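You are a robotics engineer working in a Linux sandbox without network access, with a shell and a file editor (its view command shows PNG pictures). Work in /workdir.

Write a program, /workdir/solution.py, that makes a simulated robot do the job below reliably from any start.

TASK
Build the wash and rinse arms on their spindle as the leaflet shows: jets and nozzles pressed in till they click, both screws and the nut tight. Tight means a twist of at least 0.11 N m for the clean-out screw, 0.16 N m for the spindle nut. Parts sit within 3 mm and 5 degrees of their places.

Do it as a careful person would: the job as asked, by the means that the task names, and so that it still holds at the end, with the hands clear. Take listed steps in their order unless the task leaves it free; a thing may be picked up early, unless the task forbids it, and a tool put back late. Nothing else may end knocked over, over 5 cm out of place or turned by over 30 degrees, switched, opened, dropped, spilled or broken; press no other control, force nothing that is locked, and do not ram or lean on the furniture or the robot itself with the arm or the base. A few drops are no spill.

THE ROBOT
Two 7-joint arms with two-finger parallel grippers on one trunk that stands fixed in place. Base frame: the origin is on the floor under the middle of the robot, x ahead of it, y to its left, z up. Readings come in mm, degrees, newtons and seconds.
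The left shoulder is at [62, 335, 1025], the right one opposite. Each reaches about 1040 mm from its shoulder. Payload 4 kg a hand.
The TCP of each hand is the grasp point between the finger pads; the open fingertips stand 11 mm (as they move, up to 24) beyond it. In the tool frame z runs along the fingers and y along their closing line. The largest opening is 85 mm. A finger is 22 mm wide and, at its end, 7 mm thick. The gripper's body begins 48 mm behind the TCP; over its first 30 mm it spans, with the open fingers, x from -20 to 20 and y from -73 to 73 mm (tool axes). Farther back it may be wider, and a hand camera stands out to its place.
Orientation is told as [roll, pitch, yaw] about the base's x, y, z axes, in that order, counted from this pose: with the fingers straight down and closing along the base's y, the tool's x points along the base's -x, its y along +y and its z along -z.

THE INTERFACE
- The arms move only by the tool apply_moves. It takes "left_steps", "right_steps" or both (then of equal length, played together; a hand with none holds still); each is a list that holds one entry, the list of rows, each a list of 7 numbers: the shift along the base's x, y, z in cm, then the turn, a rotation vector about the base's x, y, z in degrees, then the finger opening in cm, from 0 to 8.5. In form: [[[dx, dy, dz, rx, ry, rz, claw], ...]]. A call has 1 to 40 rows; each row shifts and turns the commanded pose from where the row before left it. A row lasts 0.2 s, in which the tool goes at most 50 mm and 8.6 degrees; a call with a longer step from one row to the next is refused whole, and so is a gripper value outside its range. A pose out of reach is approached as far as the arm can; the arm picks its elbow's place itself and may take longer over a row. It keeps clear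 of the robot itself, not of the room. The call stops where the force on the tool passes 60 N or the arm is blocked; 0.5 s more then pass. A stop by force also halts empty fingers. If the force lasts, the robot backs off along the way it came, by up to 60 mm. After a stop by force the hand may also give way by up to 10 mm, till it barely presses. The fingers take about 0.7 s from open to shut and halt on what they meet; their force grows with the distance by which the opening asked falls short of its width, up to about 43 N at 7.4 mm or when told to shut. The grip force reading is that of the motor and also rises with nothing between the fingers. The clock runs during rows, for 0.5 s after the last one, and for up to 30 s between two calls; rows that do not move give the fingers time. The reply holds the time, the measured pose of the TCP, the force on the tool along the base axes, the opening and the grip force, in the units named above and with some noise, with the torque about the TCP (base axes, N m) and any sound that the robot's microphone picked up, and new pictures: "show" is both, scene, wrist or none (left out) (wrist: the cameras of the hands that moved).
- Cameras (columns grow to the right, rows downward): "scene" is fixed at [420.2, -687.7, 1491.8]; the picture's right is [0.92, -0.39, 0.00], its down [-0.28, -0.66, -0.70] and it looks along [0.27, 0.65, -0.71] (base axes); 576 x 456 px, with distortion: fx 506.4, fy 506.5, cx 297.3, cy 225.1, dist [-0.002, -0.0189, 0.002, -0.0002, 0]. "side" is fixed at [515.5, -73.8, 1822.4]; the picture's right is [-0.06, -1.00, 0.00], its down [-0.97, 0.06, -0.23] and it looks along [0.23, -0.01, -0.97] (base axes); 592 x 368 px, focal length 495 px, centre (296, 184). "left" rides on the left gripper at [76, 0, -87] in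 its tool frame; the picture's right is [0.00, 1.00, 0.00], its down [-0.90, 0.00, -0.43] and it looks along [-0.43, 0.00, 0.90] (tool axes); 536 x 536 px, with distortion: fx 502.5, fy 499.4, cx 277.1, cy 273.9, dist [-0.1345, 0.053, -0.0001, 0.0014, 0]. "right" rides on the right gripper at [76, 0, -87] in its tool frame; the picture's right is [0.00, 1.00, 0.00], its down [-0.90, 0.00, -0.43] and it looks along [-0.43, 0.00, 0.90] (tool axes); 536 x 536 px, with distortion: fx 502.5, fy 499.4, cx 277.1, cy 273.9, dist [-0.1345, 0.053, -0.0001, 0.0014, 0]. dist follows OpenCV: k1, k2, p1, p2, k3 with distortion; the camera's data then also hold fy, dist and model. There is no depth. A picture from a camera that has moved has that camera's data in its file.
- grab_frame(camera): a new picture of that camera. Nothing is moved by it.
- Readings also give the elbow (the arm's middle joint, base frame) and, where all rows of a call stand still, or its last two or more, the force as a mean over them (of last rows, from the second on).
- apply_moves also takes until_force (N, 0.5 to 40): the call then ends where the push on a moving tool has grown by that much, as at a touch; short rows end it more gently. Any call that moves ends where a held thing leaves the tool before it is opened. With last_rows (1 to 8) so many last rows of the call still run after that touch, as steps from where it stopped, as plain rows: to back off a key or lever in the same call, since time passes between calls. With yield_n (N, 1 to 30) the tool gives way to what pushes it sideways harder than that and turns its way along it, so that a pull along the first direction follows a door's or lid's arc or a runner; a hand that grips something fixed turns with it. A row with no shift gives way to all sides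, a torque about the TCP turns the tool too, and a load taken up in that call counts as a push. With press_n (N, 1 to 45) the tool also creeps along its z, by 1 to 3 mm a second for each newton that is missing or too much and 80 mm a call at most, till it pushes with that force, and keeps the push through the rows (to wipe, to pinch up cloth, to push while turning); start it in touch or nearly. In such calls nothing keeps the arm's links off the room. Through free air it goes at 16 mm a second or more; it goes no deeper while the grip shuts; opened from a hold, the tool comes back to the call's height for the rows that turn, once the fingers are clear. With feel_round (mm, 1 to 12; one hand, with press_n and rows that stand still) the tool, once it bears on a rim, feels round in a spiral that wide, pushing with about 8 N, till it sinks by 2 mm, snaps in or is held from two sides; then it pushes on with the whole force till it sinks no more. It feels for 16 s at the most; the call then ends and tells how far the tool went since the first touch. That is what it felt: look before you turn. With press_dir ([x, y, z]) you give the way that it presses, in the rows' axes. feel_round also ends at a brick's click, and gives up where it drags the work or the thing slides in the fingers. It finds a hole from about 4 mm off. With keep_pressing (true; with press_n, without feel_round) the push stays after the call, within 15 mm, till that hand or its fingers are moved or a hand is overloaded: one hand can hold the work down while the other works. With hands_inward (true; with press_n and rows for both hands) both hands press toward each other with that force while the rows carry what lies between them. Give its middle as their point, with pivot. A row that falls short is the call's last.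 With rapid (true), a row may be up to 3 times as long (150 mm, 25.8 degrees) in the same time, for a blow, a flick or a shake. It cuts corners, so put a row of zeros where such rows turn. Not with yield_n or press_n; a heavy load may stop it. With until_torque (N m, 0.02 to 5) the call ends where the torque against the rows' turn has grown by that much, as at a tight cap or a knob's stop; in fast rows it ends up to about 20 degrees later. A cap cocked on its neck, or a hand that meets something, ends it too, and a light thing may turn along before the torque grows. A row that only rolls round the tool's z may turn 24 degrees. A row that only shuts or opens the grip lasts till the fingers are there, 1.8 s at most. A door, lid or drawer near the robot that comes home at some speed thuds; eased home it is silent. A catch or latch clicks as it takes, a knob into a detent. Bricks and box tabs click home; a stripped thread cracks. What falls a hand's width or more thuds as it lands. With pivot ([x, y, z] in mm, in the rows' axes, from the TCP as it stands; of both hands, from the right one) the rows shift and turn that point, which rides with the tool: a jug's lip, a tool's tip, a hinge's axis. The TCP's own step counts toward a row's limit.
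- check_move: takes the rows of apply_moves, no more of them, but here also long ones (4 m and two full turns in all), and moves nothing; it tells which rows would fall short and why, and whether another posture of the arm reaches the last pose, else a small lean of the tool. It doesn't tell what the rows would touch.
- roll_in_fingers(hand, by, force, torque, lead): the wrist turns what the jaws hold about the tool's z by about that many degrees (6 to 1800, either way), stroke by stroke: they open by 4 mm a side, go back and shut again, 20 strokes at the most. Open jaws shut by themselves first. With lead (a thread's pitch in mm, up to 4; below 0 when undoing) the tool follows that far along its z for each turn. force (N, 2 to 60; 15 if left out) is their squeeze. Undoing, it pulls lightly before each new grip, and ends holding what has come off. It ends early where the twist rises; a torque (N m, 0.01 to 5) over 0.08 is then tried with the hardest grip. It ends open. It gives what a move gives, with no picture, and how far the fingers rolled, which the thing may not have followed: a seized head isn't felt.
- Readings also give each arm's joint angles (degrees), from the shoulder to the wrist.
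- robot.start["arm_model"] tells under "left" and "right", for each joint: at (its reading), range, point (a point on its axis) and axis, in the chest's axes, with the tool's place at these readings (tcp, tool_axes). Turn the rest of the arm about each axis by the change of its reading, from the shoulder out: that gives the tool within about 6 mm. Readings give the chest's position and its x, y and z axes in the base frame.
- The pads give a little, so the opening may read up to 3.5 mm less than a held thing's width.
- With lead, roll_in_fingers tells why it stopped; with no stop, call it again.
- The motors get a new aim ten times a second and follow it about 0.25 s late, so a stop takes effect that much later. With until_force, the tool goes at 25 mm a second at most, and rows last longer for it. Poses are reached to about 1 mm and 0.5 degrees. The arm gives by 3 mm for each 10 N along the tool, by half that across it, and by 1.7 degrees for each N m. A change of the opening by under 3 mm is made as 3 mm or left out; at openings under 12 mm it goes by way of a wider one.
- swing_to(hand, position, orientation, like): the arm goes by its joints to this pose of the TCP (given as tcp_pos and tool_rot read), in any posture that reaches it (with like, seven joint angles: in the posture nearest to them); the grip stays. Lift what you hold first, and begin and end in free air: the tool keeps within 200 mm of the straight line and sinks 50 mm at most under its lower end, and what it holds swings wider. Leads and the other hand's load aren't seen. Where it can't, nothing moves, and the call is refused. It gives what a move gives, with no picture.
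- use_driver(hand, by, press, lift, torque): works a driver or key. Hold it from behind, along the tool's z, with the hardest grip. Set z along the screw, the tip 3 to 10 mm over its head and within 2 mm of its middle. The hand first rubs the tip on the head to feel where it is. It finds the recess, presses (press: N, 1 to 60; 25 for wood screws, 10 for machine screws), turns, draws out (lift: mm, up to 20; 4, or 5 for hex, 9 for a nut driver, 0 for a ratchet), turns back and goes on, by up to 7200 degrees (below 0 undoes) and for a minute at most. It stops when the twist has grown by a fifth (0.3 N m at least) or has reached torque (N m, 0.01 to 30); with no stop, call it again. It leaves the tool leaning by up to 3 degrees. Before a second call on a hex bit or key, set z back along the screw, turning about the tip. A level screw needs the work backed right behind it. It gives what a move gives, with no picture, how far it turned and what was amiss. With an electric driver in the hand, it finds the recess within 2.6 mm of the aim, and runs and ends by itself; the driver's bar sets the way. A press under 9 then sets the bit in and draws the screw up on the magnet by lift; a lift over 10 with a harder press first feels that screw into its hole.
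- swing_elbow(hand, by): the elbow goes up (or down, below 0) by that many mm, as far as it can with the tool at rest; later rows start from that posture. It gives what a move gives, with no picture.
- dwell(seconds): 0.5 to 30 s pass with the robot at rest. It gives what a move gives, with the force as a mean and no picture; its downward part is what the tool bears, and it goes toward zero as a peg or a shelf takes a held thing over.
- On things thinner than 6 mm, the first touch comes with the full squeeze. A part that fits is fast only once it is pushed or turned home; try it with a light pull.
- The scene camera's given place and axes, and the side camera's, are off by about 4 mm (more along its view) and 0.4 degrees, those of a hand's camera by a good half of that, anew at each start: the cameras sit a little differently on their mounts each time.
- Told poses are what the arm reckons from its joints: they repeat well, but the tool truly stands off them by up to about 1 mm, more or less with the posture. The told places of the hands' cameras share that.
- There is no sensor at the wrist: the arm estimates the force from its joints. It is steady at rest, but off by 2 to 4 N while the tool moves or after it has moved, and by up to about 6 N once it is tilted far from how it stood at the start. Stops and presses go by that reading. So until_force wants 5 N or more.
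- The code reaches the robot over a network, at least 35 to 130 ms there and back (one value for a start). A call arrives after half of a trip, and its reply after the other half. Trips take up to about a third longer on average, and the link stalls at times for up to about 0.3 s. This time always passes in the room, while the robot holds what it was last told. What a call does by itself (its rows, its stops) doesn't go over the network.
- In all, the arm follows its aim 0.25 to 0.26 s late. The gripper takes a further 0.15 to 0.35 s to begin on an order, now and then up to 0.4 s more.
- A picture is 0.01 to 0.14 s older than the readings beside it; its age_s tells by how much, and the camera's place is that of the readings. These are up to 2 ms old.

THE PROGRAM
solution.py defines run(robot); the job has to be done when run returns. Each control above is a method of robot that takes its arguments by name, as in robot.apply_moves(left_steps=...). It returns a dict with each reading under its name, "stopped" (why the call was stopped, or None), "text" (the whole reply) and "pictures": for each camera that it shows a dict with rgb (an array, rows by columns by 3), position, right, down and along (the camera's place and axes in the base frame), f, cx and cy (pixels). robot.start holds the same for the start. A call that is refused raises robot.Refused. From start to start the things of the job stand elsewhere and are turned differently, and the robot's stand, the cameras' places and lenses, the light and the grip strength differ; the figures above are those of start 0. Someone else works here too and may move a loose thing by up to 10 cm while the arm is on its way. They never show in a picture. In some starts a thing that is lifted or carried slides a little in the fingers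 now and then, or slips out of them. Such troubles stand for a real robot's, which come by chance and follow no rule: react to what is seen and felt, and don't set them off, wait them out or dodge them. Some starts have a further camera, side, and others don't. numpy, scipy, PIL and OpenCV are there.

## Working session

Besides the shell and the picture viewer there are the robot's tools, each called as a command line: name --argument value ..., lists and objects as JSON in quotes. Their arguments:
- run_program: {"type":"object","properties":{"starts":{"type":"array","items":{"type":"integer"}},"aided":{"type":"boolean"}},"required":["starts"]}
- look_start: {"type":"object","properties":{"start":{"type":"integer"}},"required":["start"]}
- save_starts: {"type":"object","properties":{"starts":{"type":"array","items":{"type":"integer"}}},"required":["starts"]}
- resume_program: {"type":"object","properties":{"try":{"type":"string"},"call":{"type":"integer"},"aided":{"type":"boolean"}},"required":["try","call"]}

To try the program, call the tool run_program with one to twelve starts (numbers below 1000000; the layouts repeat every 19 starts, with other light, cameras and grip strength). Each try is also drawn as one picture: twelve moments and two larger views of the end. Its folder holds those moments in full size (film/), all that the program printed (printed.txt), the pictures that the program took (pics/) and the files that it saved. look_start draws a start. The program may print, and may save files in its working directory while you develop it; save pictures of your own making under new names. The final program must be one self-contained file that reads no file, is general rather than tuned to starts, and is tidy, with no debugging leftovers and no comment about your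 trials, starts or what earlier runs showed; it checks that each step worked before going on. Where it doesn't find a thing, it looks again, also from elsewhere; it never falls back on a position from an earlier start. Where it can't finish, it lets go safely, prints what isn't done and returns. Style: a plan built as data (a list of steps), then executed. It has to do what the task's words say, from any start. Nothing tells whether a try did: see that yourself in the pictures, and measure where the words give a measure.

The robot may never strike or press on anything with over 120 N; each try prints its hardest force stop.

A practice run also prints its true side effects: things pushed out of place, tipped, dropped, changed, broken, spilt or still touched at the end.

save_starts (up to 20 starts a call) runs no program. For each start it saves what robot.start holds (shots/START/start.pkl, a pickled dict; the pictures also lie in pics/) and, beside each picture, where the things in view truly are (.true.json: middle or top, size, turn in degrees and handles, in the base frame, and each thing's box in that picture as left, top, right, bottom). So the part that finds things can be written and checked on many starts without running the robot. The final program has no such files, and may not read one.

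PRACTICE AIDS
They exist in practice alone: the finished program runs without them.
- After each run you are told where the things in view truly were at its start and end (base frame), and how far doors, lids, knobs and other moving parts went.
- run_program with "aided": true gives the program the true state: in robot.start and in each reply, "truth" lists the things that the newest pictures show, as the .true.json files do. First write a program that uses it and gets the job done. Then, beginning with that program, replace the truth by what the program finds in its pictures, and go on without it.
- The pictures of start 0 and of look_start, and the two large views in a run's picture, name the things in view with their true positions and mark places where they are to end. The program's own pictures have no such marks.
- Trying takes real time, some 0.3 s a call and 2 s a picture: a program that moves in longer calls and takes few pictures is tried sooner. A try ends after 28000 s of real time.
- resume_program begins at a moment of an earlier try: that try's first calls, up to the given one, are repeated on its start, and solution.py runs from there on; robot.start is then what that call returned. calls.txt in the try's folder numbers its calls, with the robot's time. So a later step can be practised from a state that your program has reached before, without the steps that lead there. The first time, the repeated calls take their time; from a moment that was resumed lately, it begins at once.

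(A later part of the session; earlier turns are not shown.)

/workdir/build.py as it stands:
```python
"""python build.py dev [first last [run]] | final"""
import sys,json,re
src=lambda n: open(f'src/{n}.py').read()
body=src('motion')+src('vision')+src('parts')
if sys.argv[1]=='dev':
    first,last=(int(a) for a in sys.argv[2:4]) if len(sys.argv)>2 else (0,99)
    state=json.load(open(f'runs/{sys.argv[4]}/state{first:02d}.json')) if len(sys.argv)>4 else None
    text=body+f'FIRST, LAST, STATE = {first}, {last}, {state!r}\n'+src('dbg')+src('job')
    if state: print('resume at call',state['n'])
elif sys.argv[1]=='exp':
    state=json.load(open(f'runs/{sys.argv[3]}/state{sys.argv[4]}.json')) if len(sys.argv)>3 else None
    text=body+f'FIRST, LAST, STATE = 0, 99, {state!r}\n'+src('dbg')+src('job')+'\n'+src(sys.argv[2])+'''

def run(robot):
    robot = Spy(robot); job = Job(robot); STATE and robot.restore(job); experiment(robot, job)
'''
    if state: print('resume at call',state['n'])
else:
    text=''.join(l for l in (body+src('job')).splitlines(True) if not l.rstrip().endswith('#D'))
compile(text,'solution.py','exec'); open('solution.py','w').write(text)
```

View /workdir/v/m.png

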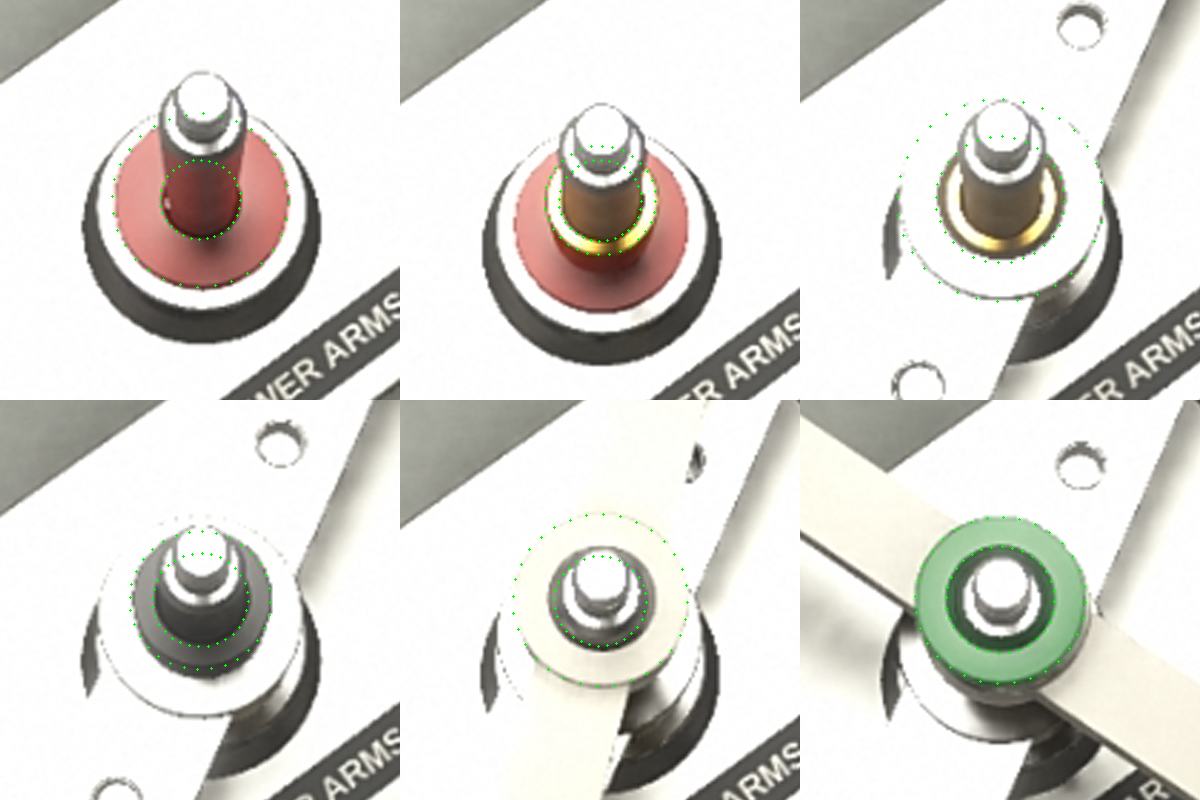

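```bash
cd /workdir && python build.py final && wc -l solution.py && sed -n 1,420p solution.py
```

```text
1491 solution.py
"""Build the wash and rinse arms on their spindle.

The left hand stacks the rings, the arms and the nut; the right hand fits the screws, jets and nozzles and turns
the arms to where it needs them. Everything is located in the hands' cameras. PLAN, at the end, lists the steps.
Lengths are in mm, angles in degrees, forces in newtons and torques in N m.
"""
import contextlib
import itertools

import cv2
import numpy as np
from scipy.spatial.transform import Rotation

UP = np.array([0.0, 0.0, 1.0])
FINGERS_DOWN = np.diag([-1.0, 1.0, -1.0])
EASY_POSTURE = [0, 30, 0, 90, 0, 30, 0]
WRIST = 309.5          # from the TCP back to the wrist
SHORTEST_SPAN, LONGEST_SPAN = 280, 720     # from the shoulder to the wrist
CAMERA = np.array([76.0, 0, -87])
ATTEMPTS = 6
CRUISE = 990           # with the TCP this high, hand and load clear the spindle


class Trouble(Exception):
    """A step did not work out, and may be tried again."""


class Moved(Trouble):
    """The stand, or something on it, is not where it was last seen."""


class Lost(Trouble):
    """A loose part is neither in the fingers nor standing ready."""

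    def __init__(self, hand, part, what):
        super().__init__(f'the {part.name} {what}')
        hand.part, hand.astray = None, hand.astray or part


class Failure(Exception):
    """A step did not work out, and another attempt would not help."""


# ---------------------------------------------------------------- geometry

def heading(angle):
    """The level unit vector at this angle (degrees) from the base's x."""
    return np.array([np.cos(np.radians(angle)), np.sin(np.radians(angle)), 0.0])


def unit(vectors):
    return vectors / np.maximum(np.linalg.norm(vectors, axis=-1, keepdims=True), 1e-9)


def grid(xs, ys, zs=(0.0,)):
    return np.stack(np.meshgrid(xs, ys, zs), axis=-1).reshape(-1, 3)


def bearing(vector):
    return float(np.degrees(np.arctan2(vector[1], vector[0])))


def wrap(angle, period=360.0):
    return (angle + period / 2) % period - period / 2


def at_height(point, z):
    return np.array([point[0], point[1], z], float)


def gap(a, b):
    """The level distance of two points."""
    return float(np.hypot(a[0] - b[0], a[1] - b[1]))


def attitude(roll, pitch, yaw):
    return Rotation.from_euler('xyz', [roll, pitch, yaw], degrees=True).as_matrix()


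def spin(angle):
    return attitude(0, 0, angle)


def lean(azimuth, tilt):
    """Tool axes with the fingers pointing down and, by tilt, toward azimuth; the camera rides on that side."""
    sin, cos = np.sin(np.radians(tilt)), np.cos(np.radians(tilt))
    x = heading(azimuth) * cos + UP * sin
    z = heading(azimuth) * sin - UP * cos
    return np.column_stack([x, np.cross(z, x), z])


def finger_end(width):
    """How far the fingertips stand beyond the TCP at this opening."""
    return float(np.interp(width, [0, 15, 24, 30, 44, 60, 72, 85], [24.3, 24.7, 24.5, 24.0, 22.4, 19.1, 15.8, 11.1]))


def toe(rot, width):
    """From the TCP to the lowest place between the fingertips, in the base's axes."""
    return rot @ np.array([-11.0 if rot[2, 0] > 0.05 else 0.0, 0.0, finger_end(width)])


def way_out(rot):
    """The steepest way up between the pads of a hand with these axes."""
    return unit(UP - rot[:, 1] * rot[2, 1])


def hand_points(width):
    """Points on a hand that opens to 4 mm a side over this width, up to its wrist, in the tool's axes."""
    end = finger_end(width)
    fingers = [grid([-half, 0, half], np.outer([-1, 1], [width / 2 + 1, width / 2 + 4 + thick]).ravel(), [end - back])
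               for back, half, thick in ((0, 10, 7), (1.5, 11, 7), (10, 11, 8), (22, 11, 10), (35, 14, 17), (50, 18, 30))]
    return np.vstack([*fingers, grid([-20, 20], [-60, -30, 0, 30, 60], [-48, -78]), grid([-42, 0, 42], [-42, 0, 42], [-100, -150, -210]),
                      grid([-60, 0, 60], [-60, 0, 60], [-260, -310, -360]), CAMERA + grid([-24, 24], [-24, 0, 24], [-24, 12])])


def clearance(points, posts):
    """How far each set of points stays clear of posts, which are rows of x, y, top and radius."""
    aside = np.linalg.norm(points[..., None, :2] - posts[:, :2], axis=-1) - posts[:, 3]
    return np.maximum(aside, points[..., None, 2] - posts[:, 2]).min(axis=(-2, -1))


# ---------------------------------------------------------------- the hands

class Hand:
    """One arm: moves through waypoints, keeps track of the commanded pose and of what it holds."""

    def __init__(self, robot, side):
        self.robot, self.side = robot, side
        self.shoulder = np.array(robot.start['chest position']) + [62, 335 if side == 'left' else -335, 0]
        self.clicked = False
        self.part, self.hold = None, np.zeros(3)    # what it holds, and where that part's top is in the tool's axes
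        self.read(robot.start)
        self.aim, self.aim_rot = self.pos, self.rot
        self.opening = self.width
        self.camera_shift = np.zeros(3)
        self.origin = self.pos, self.rot            # where it took the last part, and in which pose
        self.others, self.seats = [], []            # where more of that kind stand, and where parts have stood
        self.astray, self.ready = None, None        # a part that got away, and its top's place once it stands again

    def read(self, reply):
        self.reply = reply
        self.pos = np.array(reply[self.side + '_tcp_pos'], float)
        self.rot = attitude(*reply[self.side + '_tool_rot']) @ FINGERS_DOWN
        self.force = np.array(reply[self.side + '_ft_force'], float)
        self.width = reply[self.side + '_grip_width']
        self.stopped = reply.get('stopped')
        self.short = 'out of reach' in reply['text']
        self.listen(reply)
        if self.part and 'left the tool' in (self.stopped or ''):
            self.aim, self.aim_rot = self.pos, self.rot
            raise Lost(self, self.part, 'has slipped out of the fingers')

    def listen(self, reply):
        self.clicked |= any('snap' in line or 'click' in line for line in reply['text'].splitlines() if 'heard' in line)

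    def call(self, control, **arguments):
        """Use one of the robot's own routines; it leaves the commanded pose where the tool is."""
        self.read(getattr(self.robot, control)(hand=self.side, **arguments))
        self.aim, self.aim_rot = self.pos, self.rot

    def swing(self, pos, rot):
        angles = Rotation.from_matrix(rot @ FINGERS_DOWN).as_euler('xyz', degrees=True)
        self.call('swing_to', position=pos.tolist(), orientation=angles.tolist(), like=EASY_POSTURE)

    def steps(self, rows):
        claw = float(np.clip(self.opening, 0, 85)) / 10
        return {self.side + '_steps': [[[*(float(v) / 10 for v in row[:3]), *(float(v) for v in row[3:]), claw] for row in rows]]}

    def play(self, rows, **options):
        self.read(self.robot.apply_moves(**self.steps(rows), **options))

    def get_over(self, pos, rot):
        """Swing to high over a pose. True if the arm can come down to it from there."""
        if not self.reaches(pos, rot):
            return False
        try:
            self.swing(self.within_reach(at_height(pos, CRUISE), rot), rot)
        except self.robot.Refused as refusal:
            return False
        text = self.robot.check_move(**self.steps([[*(pos + UP * 60 - self.aim), 0, 0, 0], [0, 0, -60, 0, 0, 0]]))['text']
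        return 'every row is in reach' in text

    def move(self, *legs, opening=None, **options):
        """Go through legs of (TCP place, tool axes or None, mm a row). True if it came to the end."""
        if opening is not None:
            self.opening = opening
        rows, pos, rot = [], self.aim, self.aim_rot
        for goal, goal_rot, step in legs:
            goal_rot = rot if goal_rot is None else goal_rot
            shift, turn = goal - pos, Rotation.from_matrix(goal_rot @ rot.T).as_rotvec(degrees=True)
            count = int(max(1, np.ceil(np.linalg.norm(shift) / step), np.ceil(np.linalg.norm(turn) / 8.4)))
            rows += [np.concatenate([shift, turn]) / count] * count
            pos, rot = goal, goal_rot
        rows = rows or [np.zeros(6)]
        while rows:
            batch, rows = rows[:40], rows[40:]
            self.play(batch, **options)
            if self.stopped or self.short:
                self.aim, self.aim_rot = self.pos, self.rot
                return False
        loaded = np.abs(self.force).max() > 7
        if np.linalg.norm(self.pos - pos) > 2.5 and not loaded:     # the arm may still be on its way
            self.play([np.zeros(6)])
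        miss = self.pos - pos
        twist = Rotation.from_matrix(self.rot @ rot.T).as_rotvec()
        trust = 0.0 if loaded else 0.3 if np.linalg.norm(miss) < 2.5 else 1.0
        self.aim, self.aim_rot = pos + trust * miss, Rotation.from_rotvec(trust * twist).as_matrix() @ rot
        return True

    def go(self, *legs, opening=None):
        """The same through free air, where a stop is a trouble."""
        if not self.move(*legs, opening=opening):
            raise Trouble(f'the {self.side} hand did not get through ({self.stopped or "out of reach"})')

    def span(self, pos, rot):
        """The distance from the shoulder to the wrist in this pose."""
        return np.linalg.norm(pos - rot[:, 2] * WRIST - self.shoulder, axis=-1)

    def reaches(self, pos, rot):
        return (self.span(pos, rot) > SHORTEST_SPAN) & (self.span(pos, rot) < LONGEST_SPAN)

    def within_reach(self, pos, rot):
        """This place, shifted toward the shoulder or away from it as far as need be."""
        while not self.reaches(pos, rot):
            pos = pos + 4 * np.sign(500 - self.span(pos, rot)) * heading(bearing(pos - rot[:, 2] * WRIST - self.shoulder))
        return pos

    def travel(self, pos, rot, opening=None, height=CRUISE):
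        """Go up, across at a height that clears what is on the way, and down."""
        if opening not in (None, self.opening) and self.aim[2] < 830:
            self.go((at_height(self.aim, 850), None, 25))
        legs = []
        if gap(self.aim, pos) > 60:
            if self.aim[2] < height:
                legs.append((self.within_reach(at_height(self.aim, height), self.aim_rot), None, 40))
            legs.append((self.within_reach(at_height(pos, max(pos[2], height)), rot), rot, 45))
        self.go(*legs, (pos, rot, 35), opening=opening)

    def rise(self):
        if self.aim[2] < CRUISE - 5:
            self.go((self.aim + UP * min(50, CRUISE - self.aim[2]), None, 25), (self.within_reach(at_height(self.aim, CRUISE), self.aim_rot), None, 35))

    def settle(self, pos, rot, tolerance):
        """Go to a pose and mend what is left of the miss."""
        self.go((pos, rot, 6))
        for _ in range(3):
            if gap(self.pos, pos) <= tolerance:
                break
            self.aim = self.aim + 0.5 * (self.pos - self.aim)
            self.go((pos, rot, 6))

    def look(self):
        """Take a picture, after a still row that brings the hand to rest and gives its pose."""
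        self.move()
        reply = self.robot.grab_frame(camera=self.side)
        self.listen(reply)
        return View(reply['pictures'][self.side], self)

    def held_top(self):
        """Where the middle of the held part's top is."""
        return self.pos + self.rot @ self.hold

    def carrying(self, top, rot=None):
        """The TCP's place that has the held part's top there."""
        return top - (self.aim_rot if rot is None else rot) @ self.hold


# ---------------------------------------------------------------- seeing

# Hue and its spread, least and most saturation, darkest and lightest value (the table's is 1).
TINTS = {'red': (0, 22, 0.4, 1, 0.1, 9), 'brass': (38, 25, 0.22, 1, 0.1, 9), 'green': (135, 40, 0.15, 1, 0.1, 9),
         'blue': (214, 20, 0.18, 1, 0.1, 9), 'black': (0, 180, 0, 0.24, 0, 0.75), 'pale': (0, 180, 0, 0.2, 0.55, 9),
         'purple': (270, 28, 0.18, 1, 0.1, 9)}


def circle(diameter, z=0.0, x=0.0, count=32):
    """Edge marks of a level circle: rows of a point and the direction across the edge."""
    angles = np.linspace(0, 2 * np.pi, count, endpoint=False)
    across = np.column_stack([np.cos(angles), np.sin(angles), 0 * angles])
    return np.hstack([across * diameter / 2 + [x, 0, z], across])


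def line(start, end, across, count):
    """Edge marks of a straight edge."""
    return np.hstack([np.linspace(start, end, count), np.tile(across, (count, 1))])


def turned(marks, rot):
    return np.hstack([marks[:, :3] @ rot.T, marks[:, 3:] @ rot.T])


class View:
    """A picture of a hand's camera, with the hand's pose at that moment."""

    def __init__(self, picture, hand):
        self.rgb = picture['rgb'].astype(np.float32)
        self.tcp, self.rot, self.width = hand.pos, hand.rot, hand.width
        self.load = (hand.held_top(), hand.part.diameter / 2) if hand.part else None
        self.eye = np.array(picture['position'], float) + hand.rot @ hand.camera_shift
        self.axes = np.array([picture['right'], picture['down'], picture['along']], float)
        self.lens = np.array([[picture['f'], 0, picture['cx']], [0, picture.get('fy', picture['f']), picture['cy']], [0, 0, 1]])
        self.dist = np.array(picture.get('dist', [0] * 5), float)
        self.tones, self.blurred = np.log(self.rgb + 25), {}

    def project(self, points):
        local = (points - self.eye).astype(np.float32) @ self.axes.T.astype(np.float32)
        depth = np.maximum(local[..., 2], 1)
        x, y = np.clip(local[..., 0] / depth, -1, 1), np.clip(local[..., 1] / depth, -1, 1)
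        k1, k2, p1, p2, k3 = (float(k) for k in self.dist)
        square = x * x + y * y
        gain = 1 + square * (k1 + square * (k2 + square * k3))
        column = x * gain + 2 * p1 * x * y + p2 * (square + 2 * x * x)
        row = y * gain + 2 * p2 * x * y + p1 * (square + 2 * y * y)
        (fx, _, cx), (_, fy, cy) = self.lens[:2].tolist()
        return column * fx + cx, row * fy + cy

    def on_level(self, pixels, z):
        """Where the rays through these pixels meet the height z."""
        flat = cv2.undistortPoints(np.array(pixels, float).reshape(-1, 1, 2), self.lens, self.dist)[:, 0]
        rays = np.column_stack([flat, np.ones(len(flat))]) @ self.axes
        return self.eye + rays * ((z - self.eye[2]) / rays[:, 2:])

    def sample(self, image, points):
        return cv2.remap(image, *self.project(points), cv2.INTER_LINEAR, borderMode=cv2.BORDER_REPLICATE)

    def in_sight(self, points):
        """Which points lie in the picture, and not behind the fingers or what they hold."""
        column, row = self.project(points)
        seen = (column > 3) & (row > 3) & (column < self.rgb.shape[1] - 4) & (row < self.rgb.shape[0] - 4)
        eye, local = (self.eye - self.tcp) @ self.rot, (points - self.tcp) @ self.rot
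        for x in (12.0, 6.0, 0.0, -6.0, -12.0):
            part = (x - eye[0]) / np.minimum(local[..., 0] - eye[0], -1e-3)
            crossing = eye + part[..., None] * (local - eye)
            behind = finger_end(self.width) + 1 - crossing[..., 2]
            aside = np.abs(crossing[..., 1]) - self.width / 2
            seen &= ~((part < 1.02) & (behind > 0) & (aside > -1.0) & (aside < 9 + behind))
        if self.load:
            top, radius = self.load
            crossing = self.eye + (points - self.eye) * (top[2] - self.eye[2]) / (points[..., 2:] - self.eye[2])
            seen &= (points[..., 2] > top[2] - 8) | (np.linalg.norm(crossing - top, axis=-1) > radius + 1)
        return seen

    def edges(self, marks, places, width):
        """How well each mark, set at each of the places, lies on an edge: 0 to 1."""
        pixel = np.linalg.norm(places.mean(axis=0) - self.eye) / self.lens[0, 0]
        width = max(width, 0.8 * pixel)
        blur = round(max(0.6, 0.5 * width / pixel), 1)
        if blur not in self.blurred:
            self.blurred[blur] = cv2.GaussianBlur(self.tones, (0, 0), blur)
        tones, scores = self.blurred[blur], []
        for batch in np.array_split(places, len(places) // 4000 + 1):
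            points = batch[:, None] + marks[:, :3]
            step = self.sample(tones, points + width * marks[:, 3:]) - self.sample(tones, points - width * marks[:, 3:])
            contrast = np.sqrt((step ** 2).sum(axis=2))
            scores.append(contrast / (contrast + 0.4))
        return np.concatenate(scores)

    def fit(self, marks, place, angle=0.0, reach=4.0, swing=0.0, rise=0.0, step=0.7, hide=True):
        """Shift and turn the marks till they lie on the picture's edges. Gives the place, the angle and a score."""
        place = np.array(place, float)
        if hide:
            marks = marks[self.in_sight(place + marks[:, :3] @ spin(angle).T)]
        if len(marks) < 12:
            return place, angle, 0.0
        degrees = np.degrees(1 / np.linalg.norm(marks[:, :2], axis=1).max())
        spans = np.array([reach, reach, rise, swing / degrees])
        while True:
            x, y, z, turns = (step * np.arange(-count, count + 1) for count in np.ceil(spans / step))
            places = place + grid(x, y, z)
            angles = angle + turns * degrees
            scores = np.array([self.edges(turned(marks, spin(a)), places, step).mean(axis=1) for a in angles])
            best = np.unravel_index(scores.argmax(), scores.shape)
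            place, angle = places[best[1]], angles[best[0]]
            if step < 0.1:
                return place, float(angle), float(scores.max())
            spans, step = np.minimum(spans, 1.2 * step), step * 0.4

    def tinted(self, tint, points):
        """Which of these points show the named colour."""
        hsv = cv2.cvtColor(self.rgb / 255, cv2.COLOR_RGB2HSV)
        greys = self.rgb[(hsv[..., 1] < 0.2) & (hsv[..., 2] > np.median(hsv[..., 2]) * 0.8)]
        white = np.median(greys, axis=0) if len(greys) > 500 else np.full(3, 190, np.float32)
        hue, saturation, value = cv2.split(cv2.cvtColor(self.rgb / white, cv2.COLOR_RGB2HSV))
        middle, spread, least, most, darkest, lightest = TINTS[tint]
        match = (np.abs(wrap(hue - middle)) <= spread) & (saturation >= least) & (saturation * value <= most * (value + 0.1))
        match = (match & (value >= darkest) & (value <= lightest)).astype(np.float32)
        flat = points.reshape(-1, points.shape[-2], 3)
        samples = [self.sample(match, batch) for batch in np.array_split(flat, len(flat) // 20000 + 1)]
        return np.concatenate(samples).reshape(points.shape[:-1]) > 0.5

    def search(self, part, z, on_mat):
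        """All the upright parts of this kind whose tops are at height z, as (place, angle, score), best first."""
        offsets = np.arange(-230, 231, 1.5)
        places = self.on_level([self.lens[:2, 2]], z)[0] + grid(offsets, offsets)
        places = places[self.in_sight(places)]
        if len(places):
            places = places[self.tinted(part.tint, places[:, None] + part.face).mean(axis=1) >= part.share]
        if len(places) and on_mat:
            border = circle(part.diameter + 18, MAT - z, count=16)[:, :3]
            places = places[self.tinted('purple', places[:, None] + border).mean(axis=1) >= 0.3]
        if not len(places):
            return []
        scores, found = self.edges(part.rims, places, 1.2).mean(axis=1), []
        for _ in range(12):
            place = places[scores.argmax()]
            if scores.max() < 0.15:
                break
            scores[np.linalg.norm(places - place, axis=1) < 24] = 0
            if part.outline is None:
                found.append(self.fit(part.rims, place, reach=1.5))
            elif len(found) < 4:
                place, angle, _ = self.fit(part.marks, place, reach=1.5, swing=90, step=1.5)
                found.append(self.fit(part.marks, place, angle, reach=1.5, swing=1))
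        return sorted((item for item in found if item[2] >= part.clear), key=lambda item: -item[2])

    def unknown(self, places, known):
        """Which of these level places are in sight and not in line with known things, given as (point, radius)."""
        seen, drop = self.in_sight(places), places[..., 2].max() - self.eye[2]
        for point, radius in known:
            seen &= np.linalg.norm(places - self.eye - (point - self.eye) * drop / (point[2] - self.eye[2]), axis=-1) > radius
```

```bash
cd /workdir && sed -n 420,800p solution.py
```

```text
            seen &= np.linalg.norm(places - self.eye - (point - self.eye) * drop / (point[2] - self.eye[2]), axis=-1) > radius
        return seen

    def ground(self, z, step, angle=0.0):
        """A square of places at height z round the picture's middle, its rows along that angle."""
        offsets = np.arange(-260, 261, step)
        return (self.on_level([self.lens[:2, 2]], z)[0] + grid(offsets, offsets) @ spin(angle).T).reshape(len(offsets), -1, 3)

    def blobs(self, part, known):
        """Places low over the table where something of a round part's colour and size shows, each with an angle of 0."""
        places, size = self.ground(TABLE + 6 + part.diameter / 2, 1.5), part.diameter / 1.5
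        shown = self.tinted(part.tint, places) * self.unknown(places, known) * 1.0
        if part.tint == 'pale':     # like the table
            shown *= self.sample(self.foreground(1, 1), places)
        shown = cv2.morphologyEx(shown, cv2.MORPH_CLOSE, cv2.getStructuringElement(cv2.MORPH_ELLIPSE, (7, 7)))   # over glints
        strength = cv2.GaussianBlur(shown, (0, 0), 0.3 * size) - cv2.GaussianBlur(shown, (0, 0), size)
        peaks = (strength == cv2.dilate(strength, np.ones((int(1.5 * size),) * 2))) & (strength > part.blob)
        return [(place, 0.0) for place in places[peaks] if self.fit(circle(part.diameter), place, reach=part.diameter / 5, step=1.0)[2] > 0.2]

    def bars(self, arm, known):
        """Places low over the table where two edges run side by side like those of this arm's bar, each with their angle."""
        along = np.abs(np.arange(-arm.box[0] / 2, arm.box[0] / 2 + 1, 2)) > arm.diameter / 2
        found = []
        for angle in np.arange(0, 180, 1.5):
            places = self.ground(MAT + arm.height / 2 + 5, 2.0, angle)
            edges = self.edges(np.array([[0, 0, 0, *heading(angle + 90)]]), places.reshape(-1, 3), 1.5).reshape(places.shape[:2])
            edges = cv2.filter2D((edges - 0.25) * self.unknown(places, known), -1, along[None] / along.sum())
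            edges = cv2.dilate(edges, np.ones((3, 1)))
            for half in np.round(arm.box[1:] / 4).astype(int):
                pairs = np.minimum(np.roll(edges, half, axis=0), np.roll(edges, -half, axis=0))
                peaks = (pairs == cv2.dilate(pairs, np.ones((15, 61)))) & (pairs > 0.03)
                found += [(score, place, angle) for score, place in zip(pairs[peaks], places[peaks])]
        leaders = []
        for _, place, angle in sorted(found, key=lambda item: -item[0]):
            if all(abs((place - other) @ heading(turn + 90)) > 18 or abs(wrap(angle - turn, 180)) > 6 and gap(place, other) > 60
                   for other, turn in leaders):
                leaders.append((place, angle))
        return leaders[:2]

    def foreground(self, darkest, lightest):
        """How surely each pixel shows something other than the ground round it, in a shade between these: 0 to 1."""
        ground = cv2.medianBlur(self.rgb.astype(np.uint8), 91).astype(np.float32) + 1
        shade = np.clip(self.rgb.sum(axis=2, keepdims=True) / ground.sum(axis=2, keepdims=True), darkest, lightest)
        change = cv2.GaussianBlur(self.tones - np.log(ground * shade + 25), (0, 0), 0.7)
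        return np.clip(np.linalg.norm(change, axis=2) / 0.2 - 0.6, 0, 1)


def locate(views, part, place):
    """Fit a round part, lying any way, to several pictures. Gives the middle of its head, its axis and how well its fainter edges show."""
    masks = [view.foreground(0.55, 1.1) for view in views]
    size = part.diameter / 16

    def best(axis, places, *steps):
        """The best of these places for this axis, searched again round the best one at each finer step."""
        shapes = [(part.sketch(axis, unit(view.eye - place)), part.shadow(axis, unit(view.eye - place))) for view in views]
        for step in steps:
            places = places if places.ndim == 2 else places + grid(*[step * size * np.arange(-2, 3)] * 3)
            edges = np.hstack([view.edges(marks, places, 0.8 * step * size) for view, (marks, _) in zip(views, shapes)])
            cover = sum((view.sample(mask, places[:, None] + fill) - 0.6).sum(axis=1) for view, mask, (_, fill) in zip(views, masks, shapes))
            scores = len(views) * edges.mean(axis=1) + cover * part.contrast / 60
            places = places[scores.argmax()]
        return scores.max(), places, axis, np.quantile(edges[scores.argmax()], 0.25)

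    def refine(middle, axis, step):
        side = unit(np.cross(axis, [0.1, 0.01, 1]))
        return max((best(unit(axis + 0.2 * step * (a * side + b * np.cross(axis, side))), middle, step)
                    for a in (-1, 0, 1) for b in (-1, 0, 1)), key=lambda item: item[0])

    axes = [lean(turn, tilt)[:, 2] for tilt in np.arange(0, 91 if part.two_sided else 181, 15)
            for turn in np.linspace(0, 360, int(24 * np.sin(np.radians(tilt))) + 1, endpoint=False)]
    shifts = grid(*[np.arange(-5, 6) * size] * 2, np.arange(0, 19, 3.0))
    poses = [best(axis, at_height(place, TABLE + part.depth(axis)) + shifts, 1.0, 0.4) for axis in axes]
    for count, step in ((16, 0.45), (8, 0.3), (3, 0.2)):
        leaders = []
        for _, middle, axis, _ in sorted(poses, key=lambda item: -item[0]):
            if all(axis @ other < 0.93 for _, other in leaders):
                leaders.append((middle, axis))
        poses = [refine(middle, axis, step) for middle, axis in leaders[:count]]
    return max(poses, key=lambda item: item[0])[1:]


def locate_arm(views, arm, place, angle):
    """Fit an arm, lying any way, to several pictures.

    Gives a score, the middle of its hub, its roll, pitch and yaw, and how well its fainter edges show.
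    """
    def best(angles, places, width):
        middle, edges = places.mean(axis=0), []
        for view in views:
            marks = arm.whole_sketch(attitude(*angles), unit(view.eye - middle))
            edges.append(view.edges(marks, places, width)[:, view.in_sight(middle + marks[:, :3])])
        edges = np.hstack(edges)
        scores = (edges - 0.2).sum(axis=1)
        return scores.max(), places[scores.argmax()], angles, np.quantile(edges[scores.argmax()], 0.25)

    def refine(pose, step):
        pose = best(pose[2], pose[1] + np.outer(step * np.arange(-90, 91), attitude(*pose[2])[:, 0]), 0.8 * step)
        for turn in np.diag([3.0, 1.2, 0.5]) * step:
            places = pose[1] + grid(*[step * np.arange(-2, 3)] * 3)
            pose = max((best(pose[2] + turn * k, places, 0.8 * step) for k in (-2, -1, 0, 1, 2)), key=lambda item: item[0])
        return pose

    places = place + grid(np.arange(-12, 13, 4.0), np.arange(-12, 13, 2.0), np.arange(-16, 13, 4.0)) @ spin(angle).T
    poses = [max((best(np.array([roll, pitch, angle]), places, 1.6) for pitch in (-8, -4, 0, 4, 8)), key=lambda item: item[0])
             for roll in range(0, 360, 30)]
    for count, step in ((12, 1.2), (6, 0.8), (4, 0.5), (2, 0.3)):
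        poses = [refine(pose, step) for pose in sorted(poses, key=lambda item: -item[0])[:count]]
    return max(poses, key=lambda item: item[0])


def pad_marks(width):
    """The outlines of both finger pads, in the tool's axes."""
    end, marks = finger_end(width), []
    for side in (-1, 1):
        face, back = side * width / 2, side * (width / 2 + 1.4)
        marks += [line([-7, face, end], [7, face, end], [0, 1, 0], 14),
                  line([-10.7, face, end - 4], [-10.7, face, end - 16], [0, 1, 0], 10),
                  line([11, back, end - 4], [11, back, end - 30], [0, 1, 0], 14),
                  line([9.6, face, end - 1.4], [9.6, back, end - 1.4], [0.7, 0, 0.7], 6)]
    return np.vstack(marks)


# ---------------------------------------------------------------- the kit

def plate_marks(length, width, z):
    marks = []
    for side in (-1, 1):
        marks += [line([16 - length / 2, side * width / 2, z], [length / 2 - 16, side * width / 2, z], [0, 1, 0], 30),
                  line([side * length / 2, 16 - width / 2, z], [side * length / 2, width / 2 - 16, z], [1, 0, 0], 22)]
    return np.vstack(marks)


class Part:
    """One kind of part. Depths count down from its top.

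    top: the height of its top where it lies ready; seated: the same once it is fitted.
    rims: (diameter, depth) of the round edges that show from above; face: diameters at which its tint shows,
    on at least this share of the points; clear: the least score of a find.
    grip: how deep the fingers take it; tilt: how far the hand leans meanwhile.
    profile: (depth, diameter) at the corners of its side; bore: the same for its hole's mouth.
    free: how deep it goes into its hole unpressed; by doubt short of that the hand feels round, by leeway it starts anew.
    An axis points from the top to the foot, and such places count from the middle of the head.
    """

    def __init__(self, name, tint, diameter, height, top, seated, rims, face, grip=0.0, tilt=35,
                 share=0.6, clear=0.33, outline=None, profile=None, bore=(0, 0), **more):
        self.name, self.tint, self.diameter, self.height, self.top, self.seated = name, tint, diameter, height, top, seated
        self.rims = np.vstack([circle(size, -depth) for size, depth in rims])
        self.face = np.vstack([circle(size, count=10)[:, :3] for size in face])
        self.grip, self.tilt, self.share, self.clear, self.outline = grip, tilt, share, clear, outline
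        self.marks = self.rims if outline is None else np.vstack([self.rims, outline])
        self.profile, self.bore = np.array(profile or [(0, diameter), (height, diameter)], float), bore
        self.middle = self.profile[self.profile[:, 1] == diameter, 0].mean()
        self.two_sided = profile is None and bore[0] == 0
        self.blob = 0.15 if self.two_sided else 0.3
        self.contrast = {'brass': 1.0, 'black': 0.1, 'pale': 0.1}.get(tint, 0.4)
        self.__dict__.update(more)

    def stand_in(self, diameter, height):
        """A plain cylinder that stands for it in a grip of another kind."""
        return Part(self.name, self.tint, diameter, height, 0, 0, [(diameter, 0)], [0], grip=9)

    def grip_place(self, top, rot, up=UP):
        """Where the TCP takes it with these tool axes, if its top is there and faces that way."""
        return top - up * self.grip - unit(rot[:, 0] - up * (rot[:, 0] @ up)) * 1.5 - toe(rot, self.diameter)

    def depth(self, axis):
        """How far its lowest point lies under the middle of its head."""
        return float(np.max((self.middle - self.profile[:, 0]) * axis[2] + self.profile[:, 1] / 2 * np.hypot(*axis[:2])))

    def contains(self, axis, points):
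        along = points @ axis
        radius = np.linalg.norm(points - along[..., None] * axis, axis=-1)
        inside = radius < np.interp(along + self.middle, self.profile[:, 0], self.profile[:, 1] / 2, 0, 0) - 0.05
        return inside & (radius > self.two_sided * self.bore[1] / 2)

    def sketch(self, axis, toward):
        """Marks on the edges that show to an eye in that direction."""
        side = unit(np.cross(axis, toward + 1e-4))
        points, tangents = [], []
        for depth, diameter in [*self.profile, self.bore]:
            angles = np.linspace(0, 2 * np.pi, int(30 * diameter / self.diameter), endpoint=False)[:, None]
            outward = np.cos(angles) * side + np.sin(angles) * np.cross(axis, side)
            points.append(axis * (depth - self.middle) + outward * diameter / 2)
            tangents.append(np.cross(axis, outward))
        depths = np.arange(1, self.height, self.diameter / 12)[:, None]
        for way in (-0.5, 0.5):
            points.append(axis * (depths - self.middle) + way * side * np.interp(depths, *self.profile.T))
            tangents.append(axis + 0 * depths)
        points, tangents = np.vstack(points), np.vstack(tangents)
        hidden = self.contains(axis, points[:, None] + np.outer(SIGHT_LINE, toward)).any(axis=1)
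        return np.hstack([points, unit(np.cross(tangents, toward))])[~hidden]

    def shadow(self, axis, toward):
        """Points that fill its outline for an eye in that direction."""
        steps = np.arange(-12, 13) * self.diameter / 10
        side = unit(np.cross(toward, [0, 1, 0]))
        points = grid(steps, steps) @ np.array([side, np.cross(toward, side), toward])
        return points[self.contains(axis, points[:, None] + np.outer(steps, toward)).any(axis=1)]


class Arm(Part):
    """A bar along x, through the middle of a hub.

    box: the bar's length, breadth and thickness; holes: (radius, diameter) on each half; bar: the height of its top once fitted.
    skew: how far the hand stands off the bar's line when it takes the hub; dip: how far it can rock on the spindle, per mm of radius.
    """

    def __init__(self, name, diameter, height, top, seated, rims, face, box, holes, **more):
        self.box, z = np.array(box, float), (box[2] - height) / 2
        self.bar, self.breadth = seated + z, box[1]
        self.holes = np.vstack([circle(size, z, end * radius, 8) for radius, size in holes for end in (-1, 1)])
        marks = [self.holes]
        for x, y, _ in grid([-1, 1], [-1, 1]) * self.box / 2:
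            marks += [line([np.sign(x) * (diameter / 2 + 6), y, z], [x - np.sign(x) * 3, y, z], [0, 1, 0], 16),
                      line([x, y * 2 / 9, z], [x, y * 2 / 3, z], [1, 0, 0], 2)]
        super().__init__(name, 'pale', diameter, height, top, seated, rims, face, outline=np.vstack(marks), bore=(0, rims[1][0]), **more)

    def whole_sketch(self, frame, toward):
        """Marks on the edges of hub and bar that show to an eye in that direction, with the arm turned to these axes."""
        half, up = self.box / 2, frame[:, 2] * np.sign(frame[:, 2] @ toward + 1e-6)
        marks = turned(np.vstack([line(corner, corner - 2 * half * way, way, count) for way, count in zip(np.eye(3), (32, 4, 3))
                                  for corner in grid([-1, 1], [-1, 1], [-1, 1]) * half if corner @ way > 0]), frame)
        marks[:, 3:] = unit(np.cross(marks[:, 3:], toward))
        marks = np.vstack([marks, self.sketch(-up, toward)])
        if frame[:, 2] @ toward > 0.3:
            marks = np.vstack([marks, turned(self.holes + [0, 0, self.middle, 0, 0, 0], frame)])
        rays = marks[:, None, :3] + np.outer(SIGHT_LINE, toward)
        in_bar = (np.abs(rays @ frame) < half - 0.05).all(axis=-1) & (np.linalg.norm(rays @ frame[:, :2], axis=-1) > self.diameter / 2)
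        return marks[~(in_bar | self.contains(up, rays)).any(axis=1)]


SIGHT_LINE = (0.5, 1.5, 3, 5, 8, 12, 17)     # where to try whether something lies in front of an edge
TABLE, MAT = 740, 748
SPINDLE_TIP = 900
TIP_MARKS = np.vstack([circle(8), circle(9.8, -1), circle(13.4, -16), circle(16, -17)])

STAND = Part('spindle stand', 'pale', 52, 46, 786, 786, [(52, 0), (64, 30)], [100], clear=0.27,
             outline=plate_marks(178, 128, -36))
THRUST_WASHER = Part('thrust washer', 'red', 42, 9, 757, 795, [(41.8, 0), (19, 0)], [30], grip=7.5, bore=(0, 19))
BUSH = Part('bearing bush', 'brass', 24, 34, 782, 829, [(23.6, 0.5), (17.6, 1)], [21], grip=20, share=0.3, bore=(0, 17.6))
SPACER = Part('arm spacer', 'black', 28, 22, 770, 851, [(27.8, 0), (18.8, 0)], [23.5], grip=16, bore=(0, 18.8))
TOP_WASHER = Part('top washer', 'green', 30, 8, 756, 883, [(29.6, 0), (19, 0)], [24.5], grip=6.5, bore=(0, 19))
NUT = Part('spindle nut', 'pale', 34, 21, 769, 905, [(32.6, 0.4)], [8, 18, 28], grip=12, share=0.9,
           profile=[(0, 32), (1, 34), (13, 34), (13, 21.5), (21, 21.5)], bore=(21, 12), pitch=1.5, thread=9)
WASH_ARM = Arm('wash arm', 44, 33, 781, 828, [(43.8, 0), (27.4, 0)], [36], (280, 30, 19), [(44, 11), (72, 11), (100, 11), (126, 16)],
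               grip=13, skew=25, dip=0.065)
RINSE_ARM = Arm('rinse arm', 32, 24, 772, 875, [(31.6, 0), (16.6, 1.5)], [26], (250, 18, 16), [(58, 8), (112, 8)],
                grip=16, skew=15, dip=0.015)
SCREW = Part('clean-out screw', 'black', 26, 33, 781, 843, [(24, 0), (26, 1.5)], [8, 18], grip=14, tilt=15, share=0.9, clear=0.2,
             profile=[(0, 24), (1.5, 26), (24, 26), (24, 14), (32, 14), (33, 12)],
             arm=WASH_ARM, free=5, doubt=1, leeway=1.5, hole=np.vstack([circle(16.5), circle(14.5, -1)]), pitch=2.0)
JET = Part('wash jet', 'blue', 16, 21, 769, 834, [(3.2, 0), (12, 0), (16, 2)], [8, 13], grip=9.5, tilt=25, clear=0.27,
           profile=[(0, 12), (2, 16), (13, 16), (13, 9), (19.5, 9), (21, 6.5)], bore=(0, 3.2),
           arm=WASH_ARM, free=7, doubt=3.5, leeway=6.5, hole=np.vstack([circle(11.5), circle(9.5, -1)]))
NOZZLE = Part('rinse nozzle', 'brass', 14, 20, 768, 884, [(3.2, 0), (10, 0), (13.8, 3)], [7, 12], grip=10.5, tilt=20, share=0.15,
              profile=[(0, 10), (2.5, 14), (14, 14), (14, 6), (19, 6), (20, 4.5)], bore=(0, 3.2),
              arm=RINSE_ARM, free=1, doubt=-9, leeway=3.5, hole=np.vstack([circle(8.5), circle(7.3, -0.6)]))

KITS = {'left': (THRUST_WASHER, BUSH, WASH_ARM, SPACER, RINSE_ARM, TOP_WASHER, NUT), 'right': (SCREW, JET, NOZZLE)}


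# ---------------------------------------------------------------- standing a part up

def at_rest(part, middle, axis, floor):
    """A measured pose, made exact if it shows the part standing or lying on the floor."""
    exact = lean(bearing(axis), 90 * round(np.degrees(np.arccos(-axis[2])) / 90))[:, 2]
    if axis @ exact > 0.98 and abs(middle[2] - part.depth(exact) - floor) < 3.5:
        middle, axis = at_height(middle, floor + part.depth(exact)), exact
    return middle, -axis if part.two_sided and axis @ [-0.1, 0, 1] > 0 else axis


def hub_grips(hand, shape, middle, frame, skews, tilts):
    """The ways to take a hub from above the bar, which runs along this frame's x: (shape, its top, TCP place, tool axes), nearest first."""
    top = middle + frame[:, 2] * shape.height / 2
    rots = [frame @ lean(end + side * skew, tilt) for skew in skews for tilt in tilts for end in (0, 180) for side in (1, -1)]
    return sorted(((shape, top, shape.grip_place(top, rot, frame[:, 2]), rot) for rot in rots), key=lambda way: hand.span(*way[2:]))


def regrips(hand, part, middle, axis, floor, posts, extra=0):
    """The ways to take a round part across its head and set it down upright or, failing that, on its side.

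    Each is (part, middle, TCP place, tool axes, the hand's tilt at setting down, the part's tilt then, cost).
    """
    end, points, found = finger_end(part.diameter), hand_points(part.diameter), []
    holds = grid(np.arange(-9, 9.1, 0.5), [0], end - np.arange(-2, 7.1, 0.5))
    head = np.linspace(-1, 1, 9) * (part.middle - part.profile[part.profile[:, 1] == part.diameter, 0].min())
    posts = posts[(np.linalg.norm(posts[:, :2] - middle[:2], axis=1) < 4 * (posts[:, 2] - TABLE)) | (posts[:, 2] > 800)]

    def above(rot, height):
        """For which holds the hand stays off a floor this far under the middle of the head."""
        return height + (points @ rot[2]).min() - holds @ rot[2] > 0.6

    for azimuth, tilt in grid(bearing(axis) + np.arange(0, 360, 15), np.arange(5, 65, 5))[:, :2]:
        z = lean(azimuth, tilt)[:, 2]
        across = unit(np.cross(axis, z) + 1e-3 * heading(azimuth + 90))
        for y in (across, -across) if abs(across[2]) < 0.3 else ():
            rot = np.column_stack([np.cross(y, z), y, z])
            places, slant = middle - holds @ rot.T, np.degrees(np.arctan2(axis @ rot[:, 0], axis @ z))
            touch = holds[:, None] + np.outer(head, axis @ rot)
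            bite = np.clip(np.minimum(11 - np.abs(touch[..., 0]), end - touch[..., 2]), 0, 6).mean(axis=1)
            fine = (bite > 1.2) & (rot[2, 0] > -0.66) & above(rot, middle[2] - floor) & hand.reaches(places, rot)
            for goal in (0, 90, -90, 115, -115):
                after = wrap(goal - slant)
                picks = np.flatnonzero(fine & above(lean(0, after), part.depth(lean(0, goal)[:, 2])))
                if len(picks) and -40 <= after <= 62:
                    picks = picks[np.argsort(-bite[picks])][::len(picks) // 16 + 1]
                    costs = (2 * np.maximum(3 - clearance(places[picks, None] + points @ rot.T, posts), 0) + 8 / bite[picks]
                             + 15 * abs(y[2]) + abs(goal) / 9 + max(-after, 0) / 20 + (1 - rot[0, 0]) / 2)
                    found.append((part, middle, places[picks[costs.argmin()]], rot, after, goal, costs.min() + extra))
    return found


# ---------------------------------------------------------------- the job

class Job:
    """The steps of the work, and what is known of the things on the table."""

    def __init__(self, robot):
        self.robot = robot
        self.left, self.right = Hand(robot, 'left'), Hand(robot, 'right')
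        self.rest = {self.left: np.array([590.0, 245, 1050]), self.right: np.array([600.0, -345, 1030])}
        self.spindle, self.plate = None, None
        self.angles = {}        # for each arm on the spindle, where its first half points
        self.steadied = False   # whether the left hand holds the rinse arm on the spindle
        self.tried = []         # the grips that have failed on a part that got away
        self.shortfall = 0.0    # how much farther to push an arm, after pushes that did not reach it
        self.spot = None        # once a screw, jet or nozzle stands in its hole, where its top belongs

    # ---- looking about

    def wake(self):
        """Bring both hands over their mats and find how each camera sits, from the fingers in its picture."""
        for hand in (self.right, self.left):
            hand.swing(self.rest[hand], lean(0, 35))
            shifts = []
            for offset in ([25, 0, -20], [0, 0, 0]):
                hand.go((self.rest[hand] + offset, lean(0, 35), 40), opening=85)
                view = hand.look()
                place, _, score = view.fit(turned(pad_marks(85.2), view.rot), view.tcp, reach=8, rise=9, step=1.0, hide=False)
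                if score < 0.4:
                    raise Trouble(f'the {hand.side} camera does not show its fingers')
                shifts.append((view.tcp - place) @ view.rot)
            hand.camera_shift = hand.camera_shift + np.mean(shifts, axis=0)

    def park(self, hand):
        if hand is self.left and self.steadied:
            self.steadied = False
            self.let_go(hand, 60)
        if np.linalg.norm(hand.aim - self.rest[hand]) > 5:
            hand.travel(self.rest[hand], lean(0, 35), opening=None if hand.part else 85)

    def other(self, hand):
        return self.left if hand is self.right else self.right

    def overlook(self, hand, place, height, azimuth, tilt=35):
        """Take a picture from this height with the place in its middle."""
        rot = lean(azimuth, tilt)
        along = rot @ [-0.43, 0, 0.9]
        pos = place + along * (height - place[2]) / along[2] - rot @ CAMERA
        hand.travel(hand.within_reach(pos, rot), rot, opening=None if hand.part else 85)
        return hand.look()

    def find_stand(self):
        hand = self.right
        self.park(self.other(hand))
        middle = np.array([735.0, -75, STAND.top]) if self.spindle is None else at_height(self.spindle, STAND.top)
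        for offset in ([0, 0, 0], [-90, 0, 0], [80, 0, 0], [0, 90, 0], [0, -90, 0]):
            view = self.overlook(hand, middle + offset, 1130, bearing(middle - hand.shoulder))
            found = view.search(STAND, STAND.top, on_mat=False)
            if self.angles and not found:       # the arms may hide its boss
                found = [view.fit(STAND.outline, middle, self.plate, reach=6, swing=4, step=1.0)]
            if found and found[0][2] >= STAND.clear:
                self.spindle, plate, _ = found[0]
                for arm in self.angles:
                    self.angles[arm] += wrap(plate - self.plate, 180)
                self.plate = plate
                self.sight_arms(view)
                return
        raise Trouble('the stand is not to be seen')
```

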